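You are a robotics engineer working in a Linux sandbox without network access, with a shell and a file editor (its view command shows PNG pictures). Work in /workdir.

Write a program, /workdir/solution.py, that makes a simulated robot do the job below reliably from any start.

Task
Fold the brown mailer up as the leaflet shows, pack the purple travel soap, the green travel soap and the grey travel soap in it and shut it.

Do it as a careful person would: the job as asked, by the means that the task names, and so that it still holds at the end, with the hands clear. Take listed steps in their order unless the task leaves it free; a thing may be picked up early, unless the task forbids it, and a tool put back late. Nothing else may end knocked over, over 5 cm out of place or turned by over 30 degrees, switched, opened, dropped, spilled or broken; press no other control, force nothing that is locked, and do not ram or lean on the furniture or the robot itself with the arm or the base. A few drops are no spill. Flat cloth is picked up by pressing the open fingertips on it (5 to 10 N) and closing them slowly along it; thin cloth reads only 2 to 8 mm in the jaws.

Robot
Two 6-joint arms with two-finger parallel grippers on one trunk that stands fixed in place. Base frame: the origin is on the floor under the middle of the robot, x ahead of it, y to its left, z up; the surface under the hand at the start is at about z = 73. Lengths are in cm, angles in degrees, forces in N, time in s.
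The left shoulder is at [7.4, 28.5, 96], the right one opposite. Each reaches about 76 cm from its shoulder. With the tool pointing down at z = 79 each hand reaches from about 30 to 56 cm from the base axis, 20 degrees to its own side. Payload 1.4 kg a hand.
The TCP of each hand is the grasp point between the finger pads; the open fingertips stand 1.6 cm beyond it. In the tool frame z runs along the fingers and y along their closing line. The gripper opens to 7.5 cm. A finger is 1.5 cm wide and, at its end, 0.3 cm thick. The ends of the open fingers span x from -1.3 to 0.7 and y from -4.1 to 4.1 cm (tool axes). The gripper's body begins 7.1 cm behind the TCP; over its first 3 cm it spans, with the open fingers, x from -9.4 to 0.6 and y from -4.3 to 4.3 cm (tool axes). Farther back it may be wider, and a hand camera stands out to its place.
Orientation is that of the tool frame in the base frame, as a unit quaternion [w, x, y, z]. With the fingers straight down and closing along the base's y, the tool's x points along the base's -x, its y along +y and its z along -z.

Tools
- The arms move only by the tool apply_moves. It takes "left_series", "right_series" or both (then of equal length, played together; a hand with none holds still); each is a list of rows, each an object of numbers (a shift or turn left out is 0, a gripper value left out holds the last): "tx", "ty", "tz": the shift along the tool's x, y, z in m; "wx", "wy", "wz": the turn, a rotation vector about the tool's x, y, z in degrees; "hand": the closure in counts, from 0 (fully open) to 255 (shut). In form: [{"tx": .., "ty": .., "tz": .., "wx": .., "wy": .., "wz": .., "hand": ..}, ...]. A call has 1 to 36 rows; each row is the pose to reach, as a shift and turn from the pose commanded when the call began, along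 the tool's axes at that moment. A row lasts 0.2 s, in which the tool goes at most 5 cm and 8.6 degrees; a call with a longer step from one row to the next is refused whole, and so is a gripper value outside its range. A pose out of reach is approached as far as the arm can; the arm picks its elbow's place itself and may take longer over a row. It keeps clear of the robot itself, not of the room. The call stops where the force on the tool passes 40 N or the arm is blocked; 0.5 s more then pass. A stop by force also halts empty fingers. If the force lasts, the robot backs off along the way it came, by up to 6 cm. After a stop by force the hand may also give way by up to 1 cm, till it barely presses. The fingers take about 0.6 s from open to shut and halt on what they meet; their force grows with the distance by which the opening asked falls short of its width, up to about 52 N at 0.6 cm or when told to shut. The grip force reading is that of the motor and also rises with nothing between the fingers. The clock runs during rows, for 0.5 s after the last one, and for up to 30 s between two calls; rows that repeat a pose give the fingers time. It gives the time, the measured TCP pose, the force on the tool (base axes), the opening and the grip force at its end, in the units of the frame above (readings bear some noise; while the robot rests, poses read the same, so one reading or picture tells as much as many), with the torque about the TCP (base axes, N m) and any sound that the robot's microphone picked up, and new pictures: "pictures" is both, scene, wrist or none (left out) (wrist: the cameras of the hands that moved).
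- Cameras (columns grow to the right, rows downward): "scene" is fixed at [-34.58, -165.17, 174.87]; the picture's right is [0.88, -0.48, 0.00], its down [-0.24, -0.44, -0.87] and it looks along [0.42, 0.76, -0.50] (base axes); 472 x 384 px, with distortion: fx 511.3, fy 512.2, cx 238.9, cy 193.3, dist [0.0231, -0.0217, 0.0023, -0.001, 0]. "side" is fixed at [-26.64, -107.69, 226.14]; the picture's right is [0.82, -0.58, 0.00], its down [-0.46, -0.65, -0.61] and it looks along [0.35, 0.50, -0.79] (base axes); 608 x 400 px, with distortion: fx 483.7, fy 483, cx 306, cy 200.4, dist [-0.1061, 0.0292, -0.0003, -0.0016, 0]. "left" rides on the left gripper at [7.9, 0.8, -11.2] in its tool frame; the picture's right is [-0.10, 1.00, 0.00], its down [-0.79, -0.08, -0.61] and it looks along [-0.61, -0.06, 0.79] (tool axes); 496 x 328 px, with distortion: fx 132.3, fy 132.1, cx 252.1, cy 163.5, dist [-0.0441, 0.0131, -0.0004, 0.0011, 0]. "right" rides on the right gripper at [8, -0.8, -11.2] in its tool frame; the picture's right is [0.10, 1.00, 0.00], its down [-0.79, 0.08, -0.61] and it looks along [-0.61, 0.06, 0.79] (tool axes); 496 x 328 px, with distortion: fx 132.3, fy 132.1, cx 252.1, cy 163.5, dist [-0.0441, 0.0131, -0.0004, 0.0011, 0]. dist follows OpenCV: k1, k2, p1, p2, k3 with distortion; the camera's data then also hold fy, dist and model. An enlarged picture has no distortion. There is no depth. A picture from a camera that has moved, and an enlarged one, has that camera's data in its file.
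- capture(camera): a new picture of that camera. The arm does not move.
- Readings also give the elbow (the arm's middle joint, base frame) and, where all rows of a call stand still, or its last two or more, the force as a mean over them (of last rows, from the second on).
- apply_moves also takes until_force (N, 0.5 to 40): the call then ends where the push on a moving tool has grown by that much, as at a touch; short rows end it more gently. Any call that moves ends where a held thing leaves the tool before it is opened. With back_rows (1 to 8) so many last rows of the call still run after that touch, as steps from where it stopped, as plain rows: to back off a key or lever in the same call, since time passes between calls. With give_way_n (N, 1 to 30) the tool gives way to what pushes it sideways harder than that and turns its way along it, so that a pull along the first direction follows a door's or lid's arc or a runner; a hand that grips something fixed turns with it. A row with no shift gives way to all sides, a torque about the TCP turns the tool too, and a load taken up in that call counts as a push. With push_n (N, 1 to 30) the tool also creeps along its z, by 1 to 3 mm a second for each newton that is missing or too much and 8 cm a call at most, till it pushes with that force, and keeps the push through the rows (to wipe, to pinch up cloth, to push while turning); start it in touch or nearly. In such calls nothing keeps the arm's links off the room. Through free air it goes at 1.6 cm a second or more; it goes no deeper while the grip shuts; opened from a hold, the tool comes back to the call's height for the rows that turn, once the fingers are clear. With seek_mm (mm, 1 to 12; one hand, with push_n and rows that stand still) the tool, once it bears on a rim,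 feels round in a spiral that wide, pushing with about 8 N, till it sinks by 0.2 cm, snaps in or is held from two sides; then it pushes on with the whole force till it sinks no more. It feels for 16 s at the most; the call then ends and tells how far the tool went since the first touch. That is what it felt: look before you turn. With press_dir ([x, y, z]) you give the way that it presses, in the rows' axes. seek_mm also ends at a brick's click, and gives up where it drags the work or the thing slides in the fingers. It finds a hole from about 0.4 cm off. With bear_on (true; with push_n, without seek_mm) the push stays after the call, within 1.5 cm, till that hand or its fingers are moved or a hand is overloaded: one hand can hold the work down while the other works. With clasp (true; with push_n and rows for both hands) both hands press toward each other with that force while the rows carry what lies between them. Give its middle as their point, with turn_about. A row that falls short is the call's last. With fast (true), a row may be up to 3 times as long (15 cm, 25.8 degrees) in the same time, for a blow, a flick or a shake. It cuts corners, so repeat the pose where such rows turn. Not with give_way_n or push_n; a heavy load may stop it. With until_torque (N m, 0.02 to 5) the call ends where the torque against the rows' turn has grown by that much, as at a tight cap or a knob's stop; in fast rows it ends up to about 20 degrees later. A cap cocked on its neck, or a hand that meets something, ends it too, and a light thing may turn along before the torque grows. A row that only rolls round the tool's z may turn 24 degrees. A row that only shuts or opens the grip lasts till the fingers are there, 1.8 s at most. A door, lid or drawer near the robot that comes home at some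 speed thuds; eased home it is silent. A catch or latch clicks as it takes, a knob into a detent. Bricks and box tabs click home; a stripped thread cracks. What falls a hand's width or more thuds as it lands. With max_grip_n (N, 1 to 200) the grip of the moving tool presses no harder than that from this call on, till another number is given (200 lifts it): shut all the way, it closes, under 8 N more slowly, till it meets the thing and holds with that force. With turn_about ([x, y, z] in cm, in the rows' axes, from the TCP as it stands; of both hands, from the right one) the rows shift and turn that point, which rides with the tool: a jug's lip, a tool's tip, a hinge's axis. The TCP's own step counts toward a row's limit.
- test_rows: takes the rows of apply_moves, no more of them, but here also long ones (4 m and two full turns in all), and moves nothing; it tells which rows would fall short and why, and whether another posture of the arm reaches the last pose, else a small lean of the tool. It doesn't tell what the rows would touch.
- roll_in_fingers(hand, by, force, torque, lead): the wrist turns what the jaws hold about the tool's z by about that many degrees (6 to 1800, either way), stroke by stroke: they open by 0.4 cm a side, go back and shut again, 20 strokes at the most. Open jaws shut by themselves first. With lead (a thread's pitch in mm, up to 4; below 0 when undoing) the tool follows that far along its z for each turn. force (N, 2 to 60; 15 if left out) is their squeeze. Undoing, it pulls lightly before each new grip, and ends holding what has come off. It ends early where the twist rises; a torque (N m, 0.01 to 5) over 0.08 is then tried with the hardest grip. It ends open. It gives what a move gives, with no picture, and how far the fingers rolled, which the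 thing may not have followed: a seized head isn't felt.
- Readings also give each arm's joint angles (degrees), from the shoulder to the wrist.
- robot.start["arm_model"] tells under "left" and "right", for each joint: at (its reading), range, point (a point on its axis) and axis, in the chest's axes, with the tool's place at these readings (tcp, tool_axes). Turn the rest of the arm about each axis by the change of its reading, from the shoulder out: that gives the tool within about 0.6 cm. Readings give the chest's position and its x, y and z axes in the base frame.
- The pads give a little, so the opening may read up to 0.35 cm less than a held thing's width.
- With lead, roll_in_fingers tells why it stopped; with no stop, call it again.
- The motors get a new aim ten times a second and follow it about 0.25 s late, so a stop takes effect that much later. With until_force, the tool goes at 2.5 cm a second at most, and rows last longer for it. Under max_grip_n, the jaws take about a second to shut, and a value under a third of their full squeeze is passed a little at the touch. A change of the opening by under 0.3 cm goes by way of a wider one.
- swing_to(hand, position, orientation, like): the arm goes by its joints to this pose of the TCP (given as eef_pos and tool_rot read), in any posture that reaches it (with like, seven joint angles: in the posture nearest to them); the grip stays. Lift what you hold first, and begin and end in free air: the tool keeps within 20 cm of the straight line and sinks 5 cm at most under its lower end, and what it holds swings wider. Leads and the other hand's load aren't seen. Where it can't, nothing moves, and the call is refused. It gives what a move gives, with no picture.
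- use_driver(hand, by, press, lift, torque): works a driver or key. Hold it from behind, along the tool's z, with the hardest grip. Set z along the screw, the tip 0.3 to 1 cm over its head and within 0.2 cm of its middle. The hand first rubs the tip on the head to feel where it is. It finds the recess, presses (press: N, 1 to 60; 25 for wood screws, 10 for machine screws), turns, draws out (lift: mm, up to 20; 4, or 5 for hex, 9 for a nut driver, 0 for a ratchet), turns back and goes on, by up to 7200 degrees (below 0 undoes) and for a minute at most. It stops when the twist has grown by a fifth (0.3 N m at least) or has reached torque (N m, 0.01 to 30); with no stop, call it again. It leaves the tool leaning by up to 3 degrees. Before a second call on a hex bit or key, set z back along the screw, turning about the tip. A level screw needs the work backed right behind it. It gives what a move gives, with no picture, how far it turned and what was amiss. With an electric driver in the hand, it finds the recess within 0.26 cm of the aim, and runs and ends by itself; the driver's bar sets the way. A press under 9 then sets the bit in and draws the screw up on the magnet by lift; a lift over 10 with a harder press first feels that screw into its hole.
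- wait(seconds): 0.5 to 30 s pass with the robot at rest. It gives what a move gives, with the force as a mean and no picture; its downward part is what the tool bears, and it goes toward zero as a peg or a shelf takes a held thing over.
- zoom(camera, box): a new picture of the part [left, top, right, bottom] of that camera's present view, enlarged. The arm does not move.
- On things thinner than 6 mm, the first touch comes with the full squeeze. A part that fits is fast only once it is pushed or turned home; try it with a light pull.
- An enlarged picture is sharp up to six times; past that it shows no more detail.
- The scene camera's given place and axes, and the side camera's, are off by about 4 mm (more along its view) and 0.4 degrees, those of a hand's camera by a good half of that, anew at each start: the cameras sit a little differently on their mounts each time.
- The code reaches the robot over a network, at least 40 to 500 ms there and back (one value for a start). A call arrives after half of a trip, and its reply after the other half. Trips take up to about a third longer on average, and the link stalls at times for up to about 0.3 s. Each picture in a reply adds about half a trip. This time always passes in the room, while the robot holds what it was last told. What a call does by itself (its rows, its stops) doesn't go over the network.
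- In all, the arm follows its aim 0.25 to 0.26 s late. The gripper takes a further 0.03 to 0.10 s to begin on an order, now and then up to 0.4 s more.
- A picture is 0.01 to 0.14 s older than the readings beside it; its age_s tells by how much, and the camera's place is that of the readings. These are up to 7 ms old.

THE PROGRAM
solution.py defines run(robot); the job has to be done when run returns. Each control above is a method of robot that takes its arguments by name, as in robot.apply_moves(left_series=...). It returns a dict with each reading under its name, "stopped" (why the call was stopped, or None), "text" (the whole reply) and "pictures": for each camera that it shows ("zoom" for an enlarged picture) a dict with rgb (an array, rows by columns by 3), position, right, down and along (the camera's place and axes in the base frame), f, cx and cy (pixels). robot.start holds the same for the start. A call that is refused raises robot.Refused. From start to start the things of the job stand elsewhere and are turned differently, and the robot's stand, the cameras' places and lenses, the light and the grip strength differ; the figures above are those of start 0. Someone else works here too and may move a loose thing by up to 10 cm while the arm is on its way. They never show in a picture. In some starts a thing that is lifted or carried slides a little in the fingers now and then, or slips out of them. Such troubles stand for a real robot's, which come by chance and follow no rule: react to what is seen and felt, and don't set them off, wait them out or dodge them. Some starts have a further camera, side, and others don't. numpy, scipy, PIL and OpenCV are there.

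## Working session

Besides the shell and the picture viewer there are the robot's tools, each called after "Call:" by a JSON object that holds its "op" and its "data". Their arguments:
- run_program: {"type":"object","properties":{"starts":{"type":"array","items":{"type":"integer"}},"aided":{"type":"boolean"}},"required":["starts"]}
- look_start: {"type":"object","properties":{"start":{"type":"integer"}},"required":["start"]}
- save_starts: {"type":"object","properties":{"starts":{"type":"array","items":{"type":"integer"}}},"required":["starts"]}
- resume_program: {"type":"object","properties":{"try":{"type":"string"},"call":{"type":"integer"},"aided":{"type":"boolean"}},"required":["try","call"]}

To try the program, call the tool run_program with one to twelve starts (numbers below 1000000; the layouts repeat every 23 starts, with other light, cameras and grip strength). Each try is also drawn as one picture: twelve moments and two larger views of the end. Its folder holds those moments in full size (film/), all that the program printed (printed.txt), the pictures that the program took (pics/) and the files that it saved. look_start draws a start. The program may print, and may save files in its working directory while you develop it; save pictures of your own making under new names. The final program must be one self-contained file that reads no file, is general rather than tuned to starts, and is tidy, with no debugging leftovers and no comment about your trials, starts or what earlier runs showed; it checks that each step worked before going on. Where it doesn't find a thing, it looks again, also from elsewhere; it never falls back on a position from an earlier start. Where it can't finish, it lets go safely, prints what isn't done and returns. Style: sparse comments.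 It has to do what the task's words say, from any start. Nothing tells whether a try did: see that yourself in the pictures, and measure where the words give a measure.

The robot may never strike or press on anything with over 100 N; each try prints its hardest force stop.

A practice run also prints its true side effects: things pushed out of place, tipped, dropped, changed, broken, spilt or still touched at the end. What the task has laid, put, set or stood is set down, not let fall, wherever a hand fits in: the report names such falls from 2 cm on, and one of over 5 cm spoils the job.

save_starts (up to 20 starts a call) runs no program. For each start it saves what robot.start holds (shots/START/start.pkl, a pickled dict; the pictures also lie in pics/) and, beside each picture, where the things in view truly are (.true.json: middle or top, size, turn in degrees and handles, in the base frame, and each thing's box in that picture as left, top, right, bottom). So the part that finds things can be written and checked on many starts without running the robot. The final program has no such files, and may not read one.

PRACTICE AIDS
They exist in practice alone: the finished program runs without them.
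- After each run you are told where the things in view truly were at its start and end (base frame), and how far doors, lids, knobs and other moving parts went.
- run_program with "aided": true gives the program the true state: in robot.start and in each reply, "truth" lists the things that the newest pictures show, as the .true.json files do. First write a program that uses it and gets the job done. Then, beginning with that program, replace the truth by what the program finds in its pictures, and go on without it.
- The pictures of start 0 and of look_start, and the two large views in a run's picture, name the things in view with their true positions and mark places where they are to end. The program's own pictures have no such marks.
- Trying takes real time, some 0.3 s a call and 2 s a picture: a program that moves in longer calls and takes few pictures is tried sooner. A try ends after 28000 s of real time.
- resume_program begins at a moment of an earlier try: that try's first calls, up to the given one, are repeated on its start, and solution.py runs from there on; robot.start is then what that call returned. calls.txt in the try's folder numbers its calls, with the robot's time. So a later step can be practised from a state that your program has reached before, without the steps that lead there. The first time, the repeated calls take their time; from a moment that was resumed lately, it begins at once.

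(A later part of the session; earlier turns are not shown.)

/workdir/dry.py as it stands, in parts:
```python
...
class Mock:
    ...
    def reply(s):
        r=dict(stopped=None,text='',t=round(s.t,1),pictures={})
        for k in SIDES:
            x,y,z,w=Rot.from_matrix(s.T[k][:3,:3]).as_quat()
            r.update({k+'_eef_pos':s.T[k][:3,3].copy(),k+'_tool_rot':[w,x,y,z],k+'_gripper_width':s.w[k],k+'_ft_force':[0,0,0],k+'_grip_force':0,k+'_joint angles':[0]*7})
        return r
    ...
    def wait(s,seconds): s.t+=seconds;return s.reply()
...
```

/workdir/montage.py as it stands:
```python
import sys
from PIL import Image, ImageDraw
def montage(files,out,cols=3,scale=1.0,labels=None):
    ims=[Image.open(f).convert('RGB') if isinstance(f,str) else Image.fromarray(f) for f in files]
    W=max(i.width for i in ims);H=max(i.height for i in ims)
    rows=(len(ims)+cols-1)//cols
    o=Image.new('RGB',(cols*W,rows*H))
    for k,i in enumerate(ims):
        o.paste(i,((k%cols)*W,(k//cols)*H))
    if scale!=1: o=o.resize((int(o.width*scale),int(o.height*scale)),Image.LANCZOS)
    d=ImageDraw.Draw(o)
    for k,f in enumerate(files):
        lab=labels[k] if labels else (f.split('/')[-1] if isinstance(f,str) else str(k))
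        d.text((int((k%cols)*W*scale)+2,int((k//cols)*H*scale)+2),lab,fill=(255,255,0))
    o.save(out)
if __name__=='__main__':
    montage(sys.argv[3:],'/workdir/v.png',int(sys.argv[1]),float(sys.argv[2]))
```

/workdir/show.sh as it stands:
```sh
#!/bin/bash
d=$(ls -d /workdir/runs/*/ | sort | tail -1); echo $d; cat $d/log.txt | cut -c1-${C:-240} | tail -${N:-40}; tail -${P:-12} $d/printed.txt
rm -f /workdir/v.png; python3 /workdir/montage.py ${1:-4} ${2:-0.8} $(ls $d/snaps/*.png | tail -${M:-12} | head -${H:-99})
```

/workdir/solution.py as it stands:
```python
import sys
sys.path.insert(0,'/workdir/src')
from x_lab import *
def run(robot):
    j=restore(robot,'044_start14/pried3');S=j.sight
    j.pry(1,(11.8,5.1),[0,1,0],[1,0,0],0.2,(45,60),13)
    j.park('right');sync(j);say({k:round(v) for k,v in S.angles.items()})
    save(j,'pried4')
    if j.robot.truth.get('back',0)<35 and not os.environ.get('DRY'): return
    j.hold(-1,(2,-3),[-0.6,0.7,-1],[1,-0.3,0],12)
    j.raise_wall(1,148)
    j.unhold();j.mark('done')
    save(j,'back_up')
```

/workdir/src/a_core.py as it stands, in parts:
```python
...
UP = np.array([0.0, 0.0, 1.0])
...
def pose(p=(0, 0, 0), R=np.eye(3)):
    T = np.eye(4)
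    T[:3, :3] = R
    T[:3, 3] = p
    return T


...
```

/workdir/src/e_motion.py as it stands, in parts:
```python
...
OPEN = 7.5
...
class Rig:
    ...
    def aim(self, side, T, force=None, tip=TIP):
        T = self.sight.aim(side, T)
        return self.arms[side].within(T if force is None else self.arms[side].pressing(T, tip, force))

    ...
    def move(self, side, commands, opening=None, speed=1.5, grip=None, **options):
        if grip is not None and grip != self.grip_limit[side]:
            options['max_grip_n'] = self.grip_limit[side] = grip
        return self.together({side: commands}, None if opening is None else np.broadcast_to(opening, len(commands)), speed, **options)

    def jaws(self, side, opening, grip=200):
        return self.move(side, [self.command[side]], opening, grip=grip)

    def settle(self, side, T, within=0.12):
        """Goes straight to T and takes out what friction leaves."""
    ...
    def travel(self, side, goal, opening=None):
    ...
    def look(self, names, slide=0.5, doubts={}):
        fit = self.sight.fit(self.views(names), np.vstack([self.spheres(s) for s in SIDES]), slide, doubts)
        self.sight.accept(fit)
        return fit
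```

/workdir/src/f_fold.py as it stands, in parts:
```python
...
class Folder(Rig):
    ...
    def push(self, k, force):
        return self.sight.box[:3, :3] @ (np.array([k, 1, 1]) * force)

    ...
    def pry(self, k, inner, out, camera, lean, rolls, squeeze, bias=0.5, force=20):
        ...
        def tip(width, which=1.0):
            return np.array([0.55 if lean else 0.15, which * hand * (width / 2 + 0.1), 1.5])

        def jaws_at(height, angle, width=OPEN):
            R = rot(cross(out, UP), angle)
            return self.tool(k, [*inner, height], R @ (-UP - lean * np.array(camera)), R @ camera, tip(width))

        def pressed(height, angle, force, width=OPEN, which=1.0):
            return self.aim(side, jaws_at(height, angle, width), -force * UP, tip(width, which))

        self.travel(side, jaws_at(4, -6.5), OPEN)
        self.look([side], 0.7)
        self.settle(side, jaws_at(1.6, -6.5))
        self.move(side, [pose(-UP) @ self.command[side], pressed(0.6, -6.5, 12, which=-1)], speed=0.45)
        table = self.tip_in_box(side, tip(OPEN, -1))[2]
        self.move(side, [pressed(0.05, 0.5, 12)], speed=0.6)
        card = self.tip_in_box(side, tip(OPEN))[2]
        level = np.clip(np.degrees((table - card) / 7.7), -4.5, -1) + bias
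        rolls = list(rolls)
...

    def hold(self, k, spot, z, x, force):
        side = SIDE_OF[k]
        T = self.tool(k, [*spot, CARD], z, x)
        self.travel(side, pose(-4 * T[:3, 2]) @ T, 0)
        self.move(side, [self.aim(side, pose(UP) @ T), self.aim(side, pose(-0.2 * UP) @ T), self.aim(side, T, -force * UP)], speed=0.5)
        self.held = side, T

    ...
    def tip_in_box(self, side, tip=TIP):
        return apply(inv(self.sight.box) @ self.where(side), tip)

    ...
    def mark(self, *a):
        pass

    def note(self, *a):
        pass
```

Call:
{"op": "resume_program", "data": {"try": "044_start14", "call": 163, "aided": true}}

```text
start 14: the program ran to its end; ended at 321 s after 37 calls; force stops 0; side effects: none; picture: runs/045_start14/film.png
truly, at the start (base frame, cm): brown mailer middle [46.9, -2.9, 73.1], turned -85.0 degrees; travel soap middle [42.4, 25.9, 73.9], turned 11.0 degrees; brown mailer inside top [47.3, -2.8, 73.3], turned -85.0 degrees; travel soap middle [54.5, 37.3, 73.9], turned 102.0 degrees; travel soap middle [49.8, -45.8, 73.9], turned -98.0 degrees; brown mailer left front ear middle [36.9, 8.7, 73.1], turned to -0.0 degrees (shut 90.0, open 0.0); brown mailer left wall top middle [45.2, 15.0, 73.1], turned to 0.0 degrees (shut 90.0, open 0.0); brown mailer left inner wall middle [44.9, 19.0, 73.1], turned to 0.0 degrees (shut 90.0, open 0.0); brown mailer left outer wall middle [45.6, 11.1, 73.1], turned to -0.0 degrees (shut 90.0, open 0.0); brown mailer front wall middle [37.9, -3.7, 73.1], turned to -0.0 degrees (shut 90.0, open 0.0); brown mailer right front ear middle [39.1, -16.0, 73.1], turned to -0.0 degrees (shut 90.0, open 0.0); brown mailer left back ear middle [54.6,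 10.3, 73.1], turned to 0.0 degrees (shut 90.0, open 0.0); brown mailer right outer wall middle [48.1, -16.8, 73.1], turned to -0.0 degrees (shut 90.0, open 0.0); brown mailer right wall top middle [48.5, -20.8, 73.1], turned to 0.0 degrees (shut 90.0, open 0.0); brown mailer right inner wall middle [48.8, -24.7, 73.1], turned to 0.0 degrees (shut 90.0, open 0.0); brown mailer back wall middle [55.9, -2.0, 73.1], turned to -0.0 degrees (shut 90.0, open 0.0)
truly, at the end (base frame, cm): brown mailer middle [40.3, -5.3, 73.2], turned -92.0 degrees; travel soap middle [42.0, 46.9, 73.9], turned 11.0 degrees; brown mailer inside top [40.7, -5.3, 73.3], turned -92.0 degrees; travel soap middle [54.5, 37.3, 73.9], turned 102.0 degrees; travel soap middle [49.8, -45.8, 73.9], turned -98.0 degrees; brown mailer right inner wall middle [39.6, -27.0, 74.3], turned to 18.1 degrees (shut 90.0, open 0.0); brown mailer right wall top middle [39.8, -23.2, 73.2], turned to 0.4 degrees (shut 90.0, open 0.0); brown mailer right front ear middle [31.3, -17.4, 74.5], turned to 0.1 degrees (shut 90.0, open 0.0); brown mailer right outer wall middle [39.9, -19.2, 73.1], turned to -0.0 degrees (shut 90.0, open 0.0); brown mailer left inner wall middle [41.1, 16.4, 74.4], turned to 20.0 degrees (shut 90.0, open 0.0); brown mailer left wall top middle [40.9, 12.7, 73.2], turned to 0.0 degrees (shut 90.0, open 0.0); brown mailer right back ear middle [48.8, -17.9, 73.2], turned to 0.0 degrees (shut 90.0, open 0.0); brown mailer left front ear middle [32.1, 7.4, 74.5], turned to 0.0 degrees (shut 90.0, open 0.0); brown mailer left outer wall middle [40.8, 8.7, 73.2], turned to -0.0 degrees (shut 90.0, open 0.0); brown mailer front wall middle [31.6, -5.0, 74.6], turned to 23.3 degrees (shut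 90.0, open 0.0); brown mailer right lid wing middle [57.8, -17.7, 73.2], turned to 0.1 degrees (shut 90.0, open 0.0)
truly, parts that move: brown mailer left front ear turns from 90 (shut) to 0 (open) degrees: -0 at the start, -0 to 0.1 on the way, 0 at the end; brown mailer left wall top turns from 90 (shut) to 0 (open) degrees: 0 at the start, 0 to 0.1 on the way, 0 at the end; brown mailer left inner wall turns from 90 (shut) to 0 (open) degrees: 0 at the start, 0 to 20 on the way, 20 at the end; brown mailer left outer wall turns from 90 (shut) to 0 (open) degrees: -0 at the start, -0 to -0 on the way, -0 at the end; brown mailer front wall turns from 90 (shut) to 0 (open) degrees: -0 at the start, -0 to 23.4 on the way, 23.3 at the end; brown mailer right front ear turns from 90 (shut) to 0 (open) degrees: -0 at the start, -0 to 0.1 on the way, 0.1 at the end; brown mailer left back ear turns from 90 (shut) to 0 (open) degrees: 0 at the start, 0 to 0.1 on the way, 0.1 at the end; brown mailer right outer wall turns from 90 (shut) to 0 (open) degrees: -0 at the start, -0 to 0.1 on the way, -0 at the end
```

```bash
cd /workdir; N=70 M=12 C=200 ./show.sh 4 0.7
```

```text
/workdir/runs/045_start14/
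      pry -2.396447190020789 7.34 5.28 [12.26  4.6   0.07] [-2.8, -0.1, 22.9]
# 173 rolled ([40.1, -5.5], 73.2, -90.0, 0) {'innerR': 18, 'front': 23}
   ! 178 apply_moves stopped in row 15 (right hand): the arm was blocked (hand on something outside); the commanded pose is now the measured one ['stopped in row 15 (right hand): the arm was blocked (
      pry -2.396447190020789 7.27 5.42 [11.83  6.42  0.94] [0.9, -0.3, 0.0]
# 179 rolled ([41.0, -5.5], 73.2, -90.0, 0) {'innerR': 18, 'front': 23}
   ! 184 apply_moves stopped in row 15 (right hand): the arm was blocked (hand on something outside); the commanded pose is now the measured one ['stopped in row 15 (right hand): the arm was blocked (
      pry -2.396447190020789 7.39 5.4 [11.95  5.87  0.84] [0.3, 0.1, 0.0]
# 185 rolled ([40.7, -5.4], 73.2, -91.0, 0) {'innerR': 18, 'front': 23}
   ! 190 apply_moves stopped in row 15 (right hand): the arm was blocked (hand on something outside); the commanded pose is now the measured one ['stopped in row 15 (right hand): the arm was blocked (
      pry -2.396447190020789 7.39 5.45 [12.07  5.79  0.91] [1.2, 0.1, 0.5]
# 191 rolled ([40.6, -5.4], 73.2, -91.0, 0) {'innerR': 18, 'front': 23}
# 196 up ([40.3, -5.3], 73.2, -92.0, 0) {'innerR': 18, 'front': 23, 'innerL': 20}
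{'front': 23, 'back': -1, 'lid': 0, 'tuck': -1, 'outerR': 0, 'topR': 0, 'innerR': 18, 'ear_fR': 0, 'ear_bR': 0, 'wingR': 0, 'outerL': 0, 'topL': 0, 'innerL': 20, 'ear_fL': 0, 'ear_bL': 0, 'wingL': 0}
== checkpoint pried4 200 t 320.1
```

```bash
cd /workdir; python3 montage.py 3 1.0 $(ls runs/035*/snaps/*.png | head -6)
```

```text
(no output)
```

View /workdir/v.png

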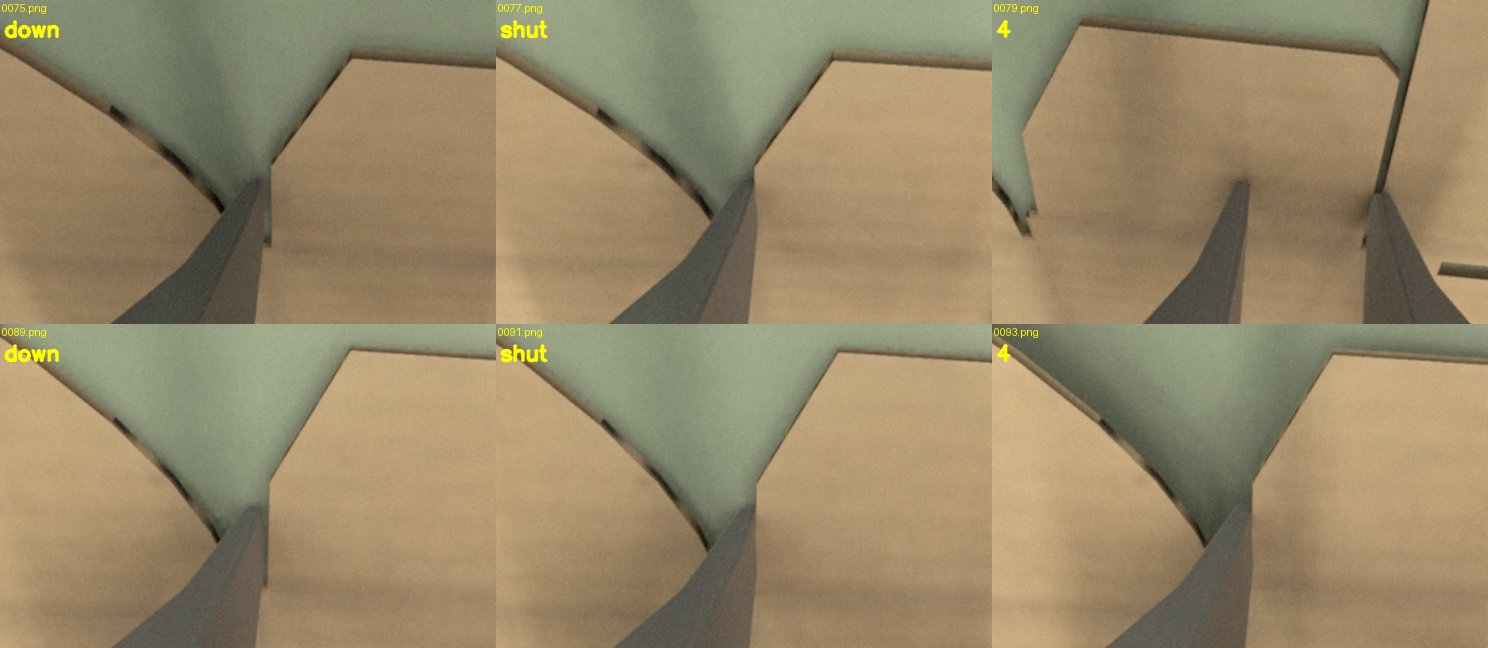

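```bash
cd /workdir; python3 - <<'E'
s=open('src/f_fold.py').read()
a=s.index("        self.travel(side, jaws_at(4, -6.5), OPEN)");b=s.index("    def hold(")
s=s[:a]+'''        def land():
            shift = np.zeros(3)
            for _ in range(3):
                self.settle(side, pose(shift) @ jaws_at(card + 1.2, level))
                hover = self.command[side]
                self.move(side, [pose(-0.9 * UP) @ hover, pose(shift) @ pressed(card, level, force, which=0.4)], speed=0.45)
                miss = (np.array([*inner, 0]) - self.tip_in_box(side, tip(OPEN)) * [k, 1, 0]) @ out
                self.note('landed', self.tip_in_box(side, tip(OPEN)).round(2))
                if abs(miss) < 0.15:
                    break
                self.move(side, [hover], speed=1)
                shift += self.push(k, miss * np.array(out))

        self.travel(side, jaws_at(4, -6.5), OPEN)
        self.look([side], 0.7)
        self.settle(side, pose(self.push(k, 0.4 * np.array(out))) @ jaws_at(1.8, -6.5))
        self.move(side, [pose(-1.1 * UP) @ self.command[side], pressed(0.6, -6.5, 12, which=-1)], speed=0.45)
        table = self.tip_in_box(side, tip(OPEN, -1))[2]
        self.move(side, [pressed(0.05, 0.5, 12)], speed=0.6)
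        card = self.tip_in_box(side, tip(OPEN))[2]
        level = np.clip(np.degrees((table - card) / 7.7), -4.5, -1) + bias
        self.move(side, [self.aim(side, jaws_at(h, level)) for h in (card + 0.3, 2.5)])
        self.look([side], 0.3)
        land()
        for last in rolls:
            self.move(side, [pressed(card, level, force, which=0.4)] * (last != rolls[0]) + [self.command[side]] * (last == rolls[0]), speed=0.8)
            self.jaws(side, 5.4, grip=squeeze)
            width = self.width(side)
            self.move(side, [pressed(card, a, force, width) for a in np.r_[0:6:2, np.linspace(10, last, 7)]], speed=1.3)
            held = self.width(side) > 5.7 and not self.reply['stopped']
            self.note('pry', level, width, self.width(side), self.tip_in_box(side, tip(self.width(side))).round(2), self.reply[side + '_ft_force'])
            self.mark('rolled')
            if held and last > 55:
                self.wait(10)
            self.move(side, [pressed(card, last, 12, self.width(side))], speed=0.8)
            self.jaws(side, OPEN)
            if not held:
                break
        self.move(side, [self.aim(side, jaws_at(h, a)) for h, a in ((CARD, last), (2.5, last - 5))])
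        self.move(side, [pose(5 * UP - 3 * self.command[side][:3, 2]) @ self.command[side]])
        self.mark('up')
        return held

'''+s[b:]
open('src/f_fold.py','w').write(s)
E
sed -i "s/    j.pry(1,(11.8,5.1),\[0,1,0\],\[1,0,0\],0.2,(45,60),13)/    for i in range(3):\n        if j.pry(1,(11.5,5.33),[0,1,0],[1,0,0],0.0,(45,60),12,force=18): break\n        if j.robot.truth.get('back',0)>3: break/" solution.py; python3 dry.py 14
```

```text
== checkpoint pried4 229 t 102.8
== checkpoint back_up 251 t 147.8
robot time 148 cpu 1
```

Call:
{"op": "resume_program", "data": {"try": "044_start14", "call": 163, "aided": true}}

```text
start 14: the program ran to its end; ended at 295 s after 33 calls; force stops 0; side effects: none; picture: runs/046_start14/film.png
truly, at the start (base frame, cm): brown mailer middle [46.9, -2.9, 73.1], turned -85.0 degrees; travel soap middle [42.4, 25.9, 73.9], turned 11.0 degrees; brown mailer inside top [47.3, -2.8, 73.3], turned -85.0 degrees; travel soap middle [54.5, 37.3, 73.9], turned 102.0 degrees; travel soap middle [49.8, -45.8, 73.9], turned -98.0 degrees; brown mailer left front ear middle [36.9, 8.7, 73.1], turned to -0.0 degrees (shut 90.0, open 0.0); brown mailer left wall top middle [45.2, 15.0, 73.1], turned to 0.0 degrees (shut 90.0, open 0.0); brown mailer left inner wall middle [44.9, 19.0, 73.1], turned to 0.0 degrees (shut 90.0, open 0.0); brown mailer left outer wall middle [45.6, 11.1, 73.1], turned to -0.0 degrees (shut 90.0, open 0.0); brown mailer front wall middle [37.9, -3.7, 73.1], turned to -0.0 degrees (shut 90.0, open 0.0); brown mailer right front ear middle [39.1, -16.0, 73.1], turned to -0.0 degrees (shut 90.0, open 0.0); brown mailer left back ear middle [54.6, 10.3, 73.1], turned to 0.0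 degrees (shut 90.0, open 0.0); brown mailer right outer wall middle [48.1, -16.8, 73.1], turned to -0.0 degrees (shut 90.0, open 0.0); brown mailer right wall top middle [48.5, -20.8, 73.1], turned to 0.0 degrees (shut 90.0, open 0.0); brown mailer right inner wall middle [48.8, -24.7, 73.1], turned to 0.0 degrees (shut 90.0, open 0.0); brown mailer back wall middle [55.9, -2.0, 73.1], turned to -0.0 degrees (shut 90.0, open 0.0)
truly, at the end (base frame, cm): brown mailer middle [40.0, -5.5, 74.4], turned -91.0 degrees; travel soap middle [42.0, 46.9, 73.9], turned 11.0 degrees; brown mailer inside top [40.4, -5.5, 74.5], turned -91.0 degrees; travel soap middle [54.5, 37.3, 73.9], turned 102.0 degrees; travel soap middle [49.8, -45.8, 73.9], turned -98.0 degrees; brown mailer right inner wall middle [39.7, -27.2, 75.7], turned to 18.2 degrees (shut 90.0, open 0.0); brown mailer right front ear middle [31.6, -17.7, 77.8], turned to 0.1 degrees (shut 90.0, open 0.0); brown mailer right wall top middle [39.5, -23.5, 74.5], turned to -0.1 degrees (shut 90.0, open 0.0); brown mailer right outer wall middle [39.6, -19.5, 74.5], turned to 0.9 degrees (shut 90.0, open 0.0); brown mailer left inner wall middle [40.8, 16.2, 75.6], turned to 20.0 degrees (shut 90.0, open 0.0); brown mailer left wall top middle [40.4, 12.5, 74.4], turned to 0.1 degrees (shut 90.0, open 0.0); brown mailer left front ear middle [32.2, 7.1, 77.8], turned to 0.0 degrees (shut 90.0, open 0.0); brown mailer right back ear middle [48.4, -18.1, 73.2], turned to -0.0 degrees (shut 90.0, open 0.0); brown mailer front wall middle [31.8, -5.3, 77.8], turned to 23.4 degrees (shut 90.0, open 0.0); brown mailer left outer wall middle [40.3, 8.5, 74.4], turned to -0.0 degrees (shut 90.0, open 0.0); brown mailer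 right lid wing middle [57.4, -17.8, 73.2], turned to -0.0 degrees (shut 90.0, open 0.0)
truly, parts that move: brown mailer left front ear turns from 90 (shut) to 0 (open) degrees: -0 at the start, -0 to -0 on the way, 0 at the end; brown mailer left wall top turns from 90 (shut) to 0 (open) degrees: 0 at the start, 0 to 0.1 on the way, 0.1 at the end; brown mailer left inner wall turns from 90 (shut) to 0 (open) degrees: 0 at the start, 0 to 20 on the way, 20 at the end; brown mailer left outer wall turns from 90 (shut) to 0 (open) degrees: -0 at the start, -0 to -0 on the way, -0 at the end; brown mailer front wall turns from 90 (shut) to 0 (open) degrees: -0 at the start, -0 to 23.4 on the way, 23.4 at the end; brown mailer right front ear turns from 90 (shut) to 0 (open) degrees: -0 at the start, -0 to 0.1 on the way, 0.1 at the end; brown mailer left back ear turns from 90 (shut) to 0 (open) degrees: 0 at the start, 0 to 0.1 on the way, 0.1 at the end; brown mailer right outer wall turns from 90 (shut) to 0 (open) degrees: -0 at the start, -0 to 2.6 on the way, 0.9 at the end
```

```bash
cd /workdir; N=70 M=12 C=200 ./show.sh 4 0.7
```

```text
/workdir/runs/046_start14/
      landed [11.39  5.38 -0.17]
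      pry -2.41985953906821 6.89 6.6 [11.47  5.18  0.01] [0.1, 0.5, 20.3]
# 182 rolled ([40.1, -5.5], 73.3, -90.0, 1) {'ear_bR': 7, 'back': 45, 'innerR': 18, 'front': 23}
      pry -2.41985953906821 6.02 5.33 [11.35  5.7   0.05] [4.1, 1.1, 15.7]
# 188 rolled ([40.3, -5.4], 74.3, -91.0, 12) {'outerR': 2, 'innerR': 18, 'back': 12, 'front': 23, 'innerL': 20}
# 193 up ([40.0, -5.5], 74.4, -91.0, 13) {'outerR': 1, 'innerR': 18, 'back': 13, 'front': 23, 'innerL': 20}
{'front': 23, 'back': -1, 'lid': 1, 'tuck': -1, 'outerR': 1, 'topR': 0, 'innerR': 18, 'ear_fR': 0, 'ear_bR': 0, 'wingR': 0, 'outerL': 0, 'topL': 0, 'innerL': 20, 'ear_fL': 0, 'ear_bL': 0, 'wingL': 0}
== checkpoint pried4 196 t 294.2
```

```bash
cd /workdir; ls; cat src/a_core.py src/b_model.py src/c_shape.py
```

```text
006_start11.cal
006_start9.cal
cal.py
cal2.py
cal3.py
design.py
dry.py
fitk.py
g1.py
g2.py
g3.py
g4.py
lay.py
montage.py
pics
runs
shots
show.sh
solution.py
src
start0
t_ik.py
t_sight.py
tab.py
tab2.py
tools.py
v.png
v2.png
v3.png
from functools import lru_cache
from types import SimpleNamespace
import numpy as np
import cv2
from scipy.spatial.transform import Rotation as Rot
from scipy.ndimage import gaussian_filter, map_coordinates
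from scipy.optimize import least_squares
from scipy.spatial.distance import cdist

SIDES = ('left', 'right')
UP = np.array([0.0, 0.0, 1.0])
TABLE = 73.0
JOINT_STIFFNESS = np.array([80.0, 80, 80, 10, 10, 10])
JOINT_FRICTION = np.array([0.3, 0.55, 0.5, 0.06, 0.06, 0.06])


def unit(v):
    v = np.asarray(v, float)
    return v / np.linalg.norm(v)


def cross(a, b):
    return np.array([a[1] * b[2] - a[2] * b[1], a[2] * b[0] - a[0] * b[2], a[0] * b[1] - a[1] * b[0]], float)


def rot(axis, deg):
    return cv2.Rodrigues(unit(axis) * np.radians(deg))[0]


def pose(p=(0, 0, 0), R=np.eye(3)):
    T = np.eye(4)
    T[:3, :3] = R
    T[:3, 3] = p
    return T


def inv(T):
    return pose(-T[:3, :3].T @ T[:3, 3], T[:3, :3].T)


def apply(T, pts):
    return np.asarray(pts, float) @ T[:3, :3].T + T[:3, 3]


def rotvec(R):
    return Rot.from_matrix(R).as_rotvec(degrees=True)


def turn(point, axis, deg):
    R = rot(axis, deg)
    return pose(np.asarray(point, float) - R @ np.asarray(point, float), R)


def blend(A, B, s):
    R = A[:3, :3] @ Rot.from_rotvec(s * rotvec(A[:3, :3].T @ B[:3, :3]), degrees=True).as_matrix()
    return pose(A[:3, 3] + s * (B[:3, 3] - A[:3, 3]), R)


def gap(A, B):
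    return np.linalg.norm(A[:3, 3] - B[:3, 3]), np.linalg.norm(rotvec(A[:3, :3].T @ B[:3, :3]))


def axes(z, x):
    z = unit(z)
    x = unit(np.asarray(x, float) - z * np.dot(x, z))
    return np.column_stack([x, cross(z, x), z])


def read_pose(reply, side):
    w, x, y, z = reply[side + '_tool_rot']
    return pose(reply[side + '_eef_pos'], Rot.from_quat([x, y, z, w]).as_matrix())


class Arm:
    """Closed-form kinematics of one arm, from the model that the robot reports."""

    def __init__(self, start, side):
        m = start['arm_model'][side]
        chest = pose(start['chest position'], np.array(start['chest axes']).T)
        pts = apply(chest, m['point'])
        ax = np.array(m['axis']) @ chest[:3, :3].T
        tool = chest @ pose(m['tcp'], np.array(m['tool_axes']).T)
        q = m['at']
        self.base = np.array([pts[0][0], pts[0][1], pts[1][2]])
        self.offset = np.linalg.norm((pts[1] - pts[0])[:2])
        self.upper = np.linalg.norm(pts[3] - pts[1])
        self.fore = np.linalg.norm(pts[4] - pts[3])
        wrist = pts[5] + unit(ax[5]) * np.dot(pts[6] - pts[5], unit(ax[5]))
        self.link = np.linalg.norm(wrist - pts[4])
        self.wrist = apply(inv(tool), wrist)
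        f = pts[4] - pts[3]
        self.crank = q[1] + q[3] - np.degrees(np.arctan2(np.linalg.norm(f[:2]), f[2]))
        self.range = np.array([m['range'][i] for i in (0, 1, 3, 4, 5, 6)])
        self.usual = np.array([-30 * np.sign(self.base[1]), 35, 90, 35, 90, 0])

    def solve(self, T):
        """Joint angles, the margin to the nearest limit (degrees), and the joints' places."""
        w = apply(T, self.wrist)
        d = w - self.base
        yaw = np.arctan2(d[1], d[0])
        out = np.array([np.cos(yaw), np.sin(yaw), 0.0])
        lat = np.array([-out[1], out[0], 0.0])
        z = T[:3, 2]
        side = np.degrees(np.arcsin(np.clip(z @ lat, -1, 1)))
        pitch = np.arctan2(z @ out, z[2]) % (2 * np.pi)
        along = out * np.sin(pitch) + UP * np.cos(pitch)
        k = cross(lat, along)
        roll = np.degrees(np.arctan2(-T[:3, 1] @ k, T[:3, 0] @ k))
        p4 = w - self.link * along
        shoulder = self.base + self.offset * out
        r, h = (p4 - shoulder) @ out, (p4 - shoulder)[2]
        span = np.hypot(r, h)
        c = (span ** 2 - self.upper ** 2 - self.fore ** 2) / (2 * self.upper * self.fore)
        bend = np.arccos(np.clip(c, -1, 1))
        a = np.arctan2(r, h) - np.arctan2(self.fore * np.sin(bend), self.upper + self.fore * np.cos(bend))
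        q2, q3 = np.degrees(a), np.degrees(bend) + self.crank
        q = np.array([np.degrees(yaw), q2, q3, np.degrees(pitch) - q2 - q3, 90 - side, roll])
        margin = min(np.min(q - self.range[:, 0]), np.min(self.range[:, 1] - q),
                     (self.upper + self.fore - 0.5 - span) * 4)
        elbow = shoulder + self.upper * (out * np.sin(a) + UP * np.cos(a))
        return q, margin, np.array([shoulder, elbow, p4, w])

    def within(self, T):
        """T, or a pose near it that keeps off the joints' limits and the arm's full stretch."""
        q, margin, _ = self.solve(T)
        if margin > 1:
            return T
        low = self.range[:, 0] + 1
        low[2] = self.crank + 12
        return self.bent(T, np.clip(q, low, self.range[:, 1] - 1) - q)

    def screws(self, T):
        """A point on each joint's axis, and that axis, with the tool at T."""
        q, _, (shoulder, elbow, p4, w) = self.solve(T)
        a = np.radians(q[0])
        lat = np.array([-np.sin(a), np.cos(a), 0.0])
        return [(self.base, UP), (shoulder, lat), (elbow, lat), (p4, lat),
                (w, cross(lat, unit(w - p4))), (w, T[:3, 2])]

    def bent(self, T, degrees):
        """The tool's pose after the joints have turned on from T by these angles."""
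        for (p, a), d in list(zip(self.screws(T), degrees))[::-1]:
            T = turn(p, a, d) @ T
        return T

    def levers(self, T, point):
        return np.array([cross(a, apply(T, point) - p) / 100 for p, a in self.screws(T)])

    def pressing(self, T, point, force):
        """The command under which the soft joints rest at T while that tool point exerts the force."""
        return self.bent(T, np.degrees(self.levers(T, point) @ force / JOINT_STIFFNESS))

    def exerted(self, command, T, point):
        """The force that the tool point exerts, from how far the joints stand off their command."""
        torque = np.radians(self.solve(command)[0] - self.solve(T)[0]) * JOINT_STIFFNESS
        return np.linalg.lstsq(self.levers(T, point) / JOINT_FRICTION[:, None], torque / JOINT_FRICTION, rcond=None)[0]

    def error_terms(self, T):
        """How offset, sag and gear error of each joint enter its true angle."""
        q, _, (shoulder, elbow, p4, w) = self.solve(T)
        masses = [(1.2, (shoulder + elbow) / 2), (1.0, (elbow + p4) / 2), (0.45, (p4 + w) / 2), (0.4, w),
                  (0.75, apply(T, [-4, 0, -9.5]))]
        load = [sum(m * 0.098 * cross(UP, c - p) @ a for m, c in masses[max(i - 1, 0):])
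                for i, (p, a) in enumerate(self.screws(T))]
        return np.hstack([np.eye(6), np.diag(load / np.array([1, 5, 5, 1, 1, 1])), np.diag(np.radians(q - self.usual))])
from a_core import *

# The blank in its own frame: x to the right, y towards the lid, z up from the table.
CARD = 0.3
HALF_OUTLINES = {
    'base': (None, None, [(10.33, -5.4), (10.33, 5.4)]),
    'front': ('base', (0, -5.4), [(10.0, -12.68), (10.0, -5.4)]),
    'back': ('base', (0, 5.4), [(10.0, 5.4), (10.0, 12.68)]),
    'lid': ('back', (0, 12.68), [(9.22, 12.68), (9.22, 23.18)]),
    'tuck': ('lid', (0, 23.18), [(8.72, 23.18), (8.72, 27.7), (8.55, 28.55), (8.05, 29.3), (7.3, 29.8), (6.4, 29.98)]),
}
SIDE_OUTLINES = {
    'outer': ('base', 10.33, [(10.33, -5.55), (17.63, -5.55), (17.63, 5.55), (10.33, 5.55)]),
    'top': ('outer', 17.63, [(17.63, -5.2), (18.33, -5.2), (18.33, 5.2), (17.63, 5.2)]),
    'inner': ('top', 18.33, [(18.33, -5.18), (25.45, -4.9), (25.45, 4.9), (18.33, 5.18)]),
    'ear_f': ('front', 10.0, [(10.0, -12.52), (12.5, -12.35), (14.95, -10.95), (14.95, -6.1), (14.55, -5.72), (10.0, -5.72)]),
    'ear_b': ('back', 10.0, [(10.0, 5.72), (14.55, 5.72), (14.95, 6.1), (14.95, 10.95), (12.5, 12.35), (10.0, 12.52)]),
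    'wing': ('lid', 9.22, [(9.22, 13.0), (10.3, 13.2), (11.4, 13.7), (12.8, 14.7), (14.2, 16.0), (15.55, 17.5),
                           (15.55, 20.35), (9.22, 22.6)]),
}
SIGN = {'R': 1, 'L': -1}


def build_panels():
    panels = {}
    for name, (parent, pivot, half) in HALF_OUTLINES.items():
        outline = half + [(-x, y) for x, y in half[::-1]]
        panels[name] = (parent, pivot and np.array([*pivot, CARD / 2]), pivot and unit([0, pivot[1], 0]), np.array(outline))
    for s, k in SIGN.items():
        for name, (parent, x, outline) in SIDE_OUTLINES.items():
            parent = parent + s if parent in SIDE_OUTLINES else parent
            outline = np.array(outline)[::k] * [k, 1]
            panels[name + s] = (parent, np.array([k * x, 0, CARD / 2]), np.array([k, 0.0, 0]), outline)
    return panels


PANELS = build_panels()
HINGES = [n for n in PANELS if n != 'base']
FLAT = {n: 0.0 for n in HINGES}


def panel_frames(angles):
    """For each panel, the transform from its place in the flat blank to its place when folded."""
    frames = {'base': np.eye(4)}
    for name in HINGES:
        parent, pivot, out, _ = PANELS[name]
        frames[name] = frames[parent] @ turn(pivot, np.cross(out, UP), angles[name])
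    return frames


def inside(poly, xy, margin=0.0):
    e = np.roll(poly, -1, 0) - poly
    n = np.column_stack([e[:, 1], -e[:, 0]]) / np.linalg.norm(e, axis=1)[:, None]
    return np.max(xy @ n.T - np.sum(poly * n, 1), axis=-1) < margin
from b_model import *


@lru_cache(maxsize=None)
def hand_spheres(width):
    """Spheres (x, y, z, radius) that fill the gripper, in the tool frame."""
    out = []
    for z in (1.4, 0.8, 0.1, -0.7, -1.6, -2.6, -3.8, -5.2, -6.6):
        r = np.interp(-z, [-1.6, 1.3, 5.3], [0.16, 0.38, 1.15])
        heel = np.interp(-z, [-1.6, 2.7, 4.2], [-0.45, -4.6, -9.2])
        for x in np.linspace(0.75 - r, heel + r, 2 + int((0.7 - heel - 2 * r) / (0.4 + r))):
            out += [(x, k * (width / 2 + r), z, r) for k in (1, -1)]
    out += [(x, y, -8.6, 1.4) for x in np.linspace(-8, -0.5, 5) for y in np.linspace(-2.9, 2.9, 4)]
    out += [(-4.4, 0, z, 3.0) for z in (-11, -13.5, -16, -18.5)] + [(-8, 0, -11.5, 1.6)]
    out += [(x, 0, -12, 0.9) for x in (-0.5, 1.2, 2.9, 4.6, 6.2)] + [(8.3, 0, -11.7, 2.2)]
    return np.array(out)


def arm_spheres(arm, T, width):
    """Spheres that fill the hand and its arm, in the base frame, and the margin to the joint limits."""
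    _, margin, (shoulder, elbow, p4, w) = arm.solve(T)
    hand = hand_spheres(round(float(width), 1))
    lat = np.cross(UP, unit((w - arm.base) * [1, 1, 0]))
    motor = np.cross(lat, unit(w - p4))
    links = [(*(w - d * motor), 3.2) for d in (4, 7)] + [(*p4, 3.8), (*(p4 + w) / 2, 3.5)]
    links += [(*(p4 + s * (elbow - p4)), 3.6) for s in np.linspace(0.15, 1, 6)]
    links += [(*(elbow + s * (shoulder - elbow)), 4.0) for s in (0.2, 0.4, 0.6)]
    return np.vstack([np.column_stack([apply(T, hand[:, :3]), hand[:, 3]]), links]), margin


def block_distance(spheres, low, high):
    d = np.maximum(low - spheres[:, :3], spheres[:, :3] - high)
    return np.linalg.norm(np.maximum(d, 0), axis=1) + np.minimum(d.max(1), 0) - spheres[:, 3]


def mutual_distance(a, b):
    return np.min(cdist(a[:, :3], b[:, :3]) - a[:, 3:] - b[:, 3])


def panel_distance(spheres, frame, outline):
    p = apply(inv(frame), spheres[:, :3])
    e = np.roll(outline, -1, 0) - outline
    d = p[:, None, :2] - outline
    t = np.clip(np.sum(d * e, 2) / np.sum(e * e, 1), 0, 1)
    side = np.linalg.norm(d - t[..., None] * e, axis=2).min(1) * ~inside(outline, p[:, :2])
    return np.hypot(side, p[:, 2] - CARD / 2) - CARD / 2 - spheres[:, 3]
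```

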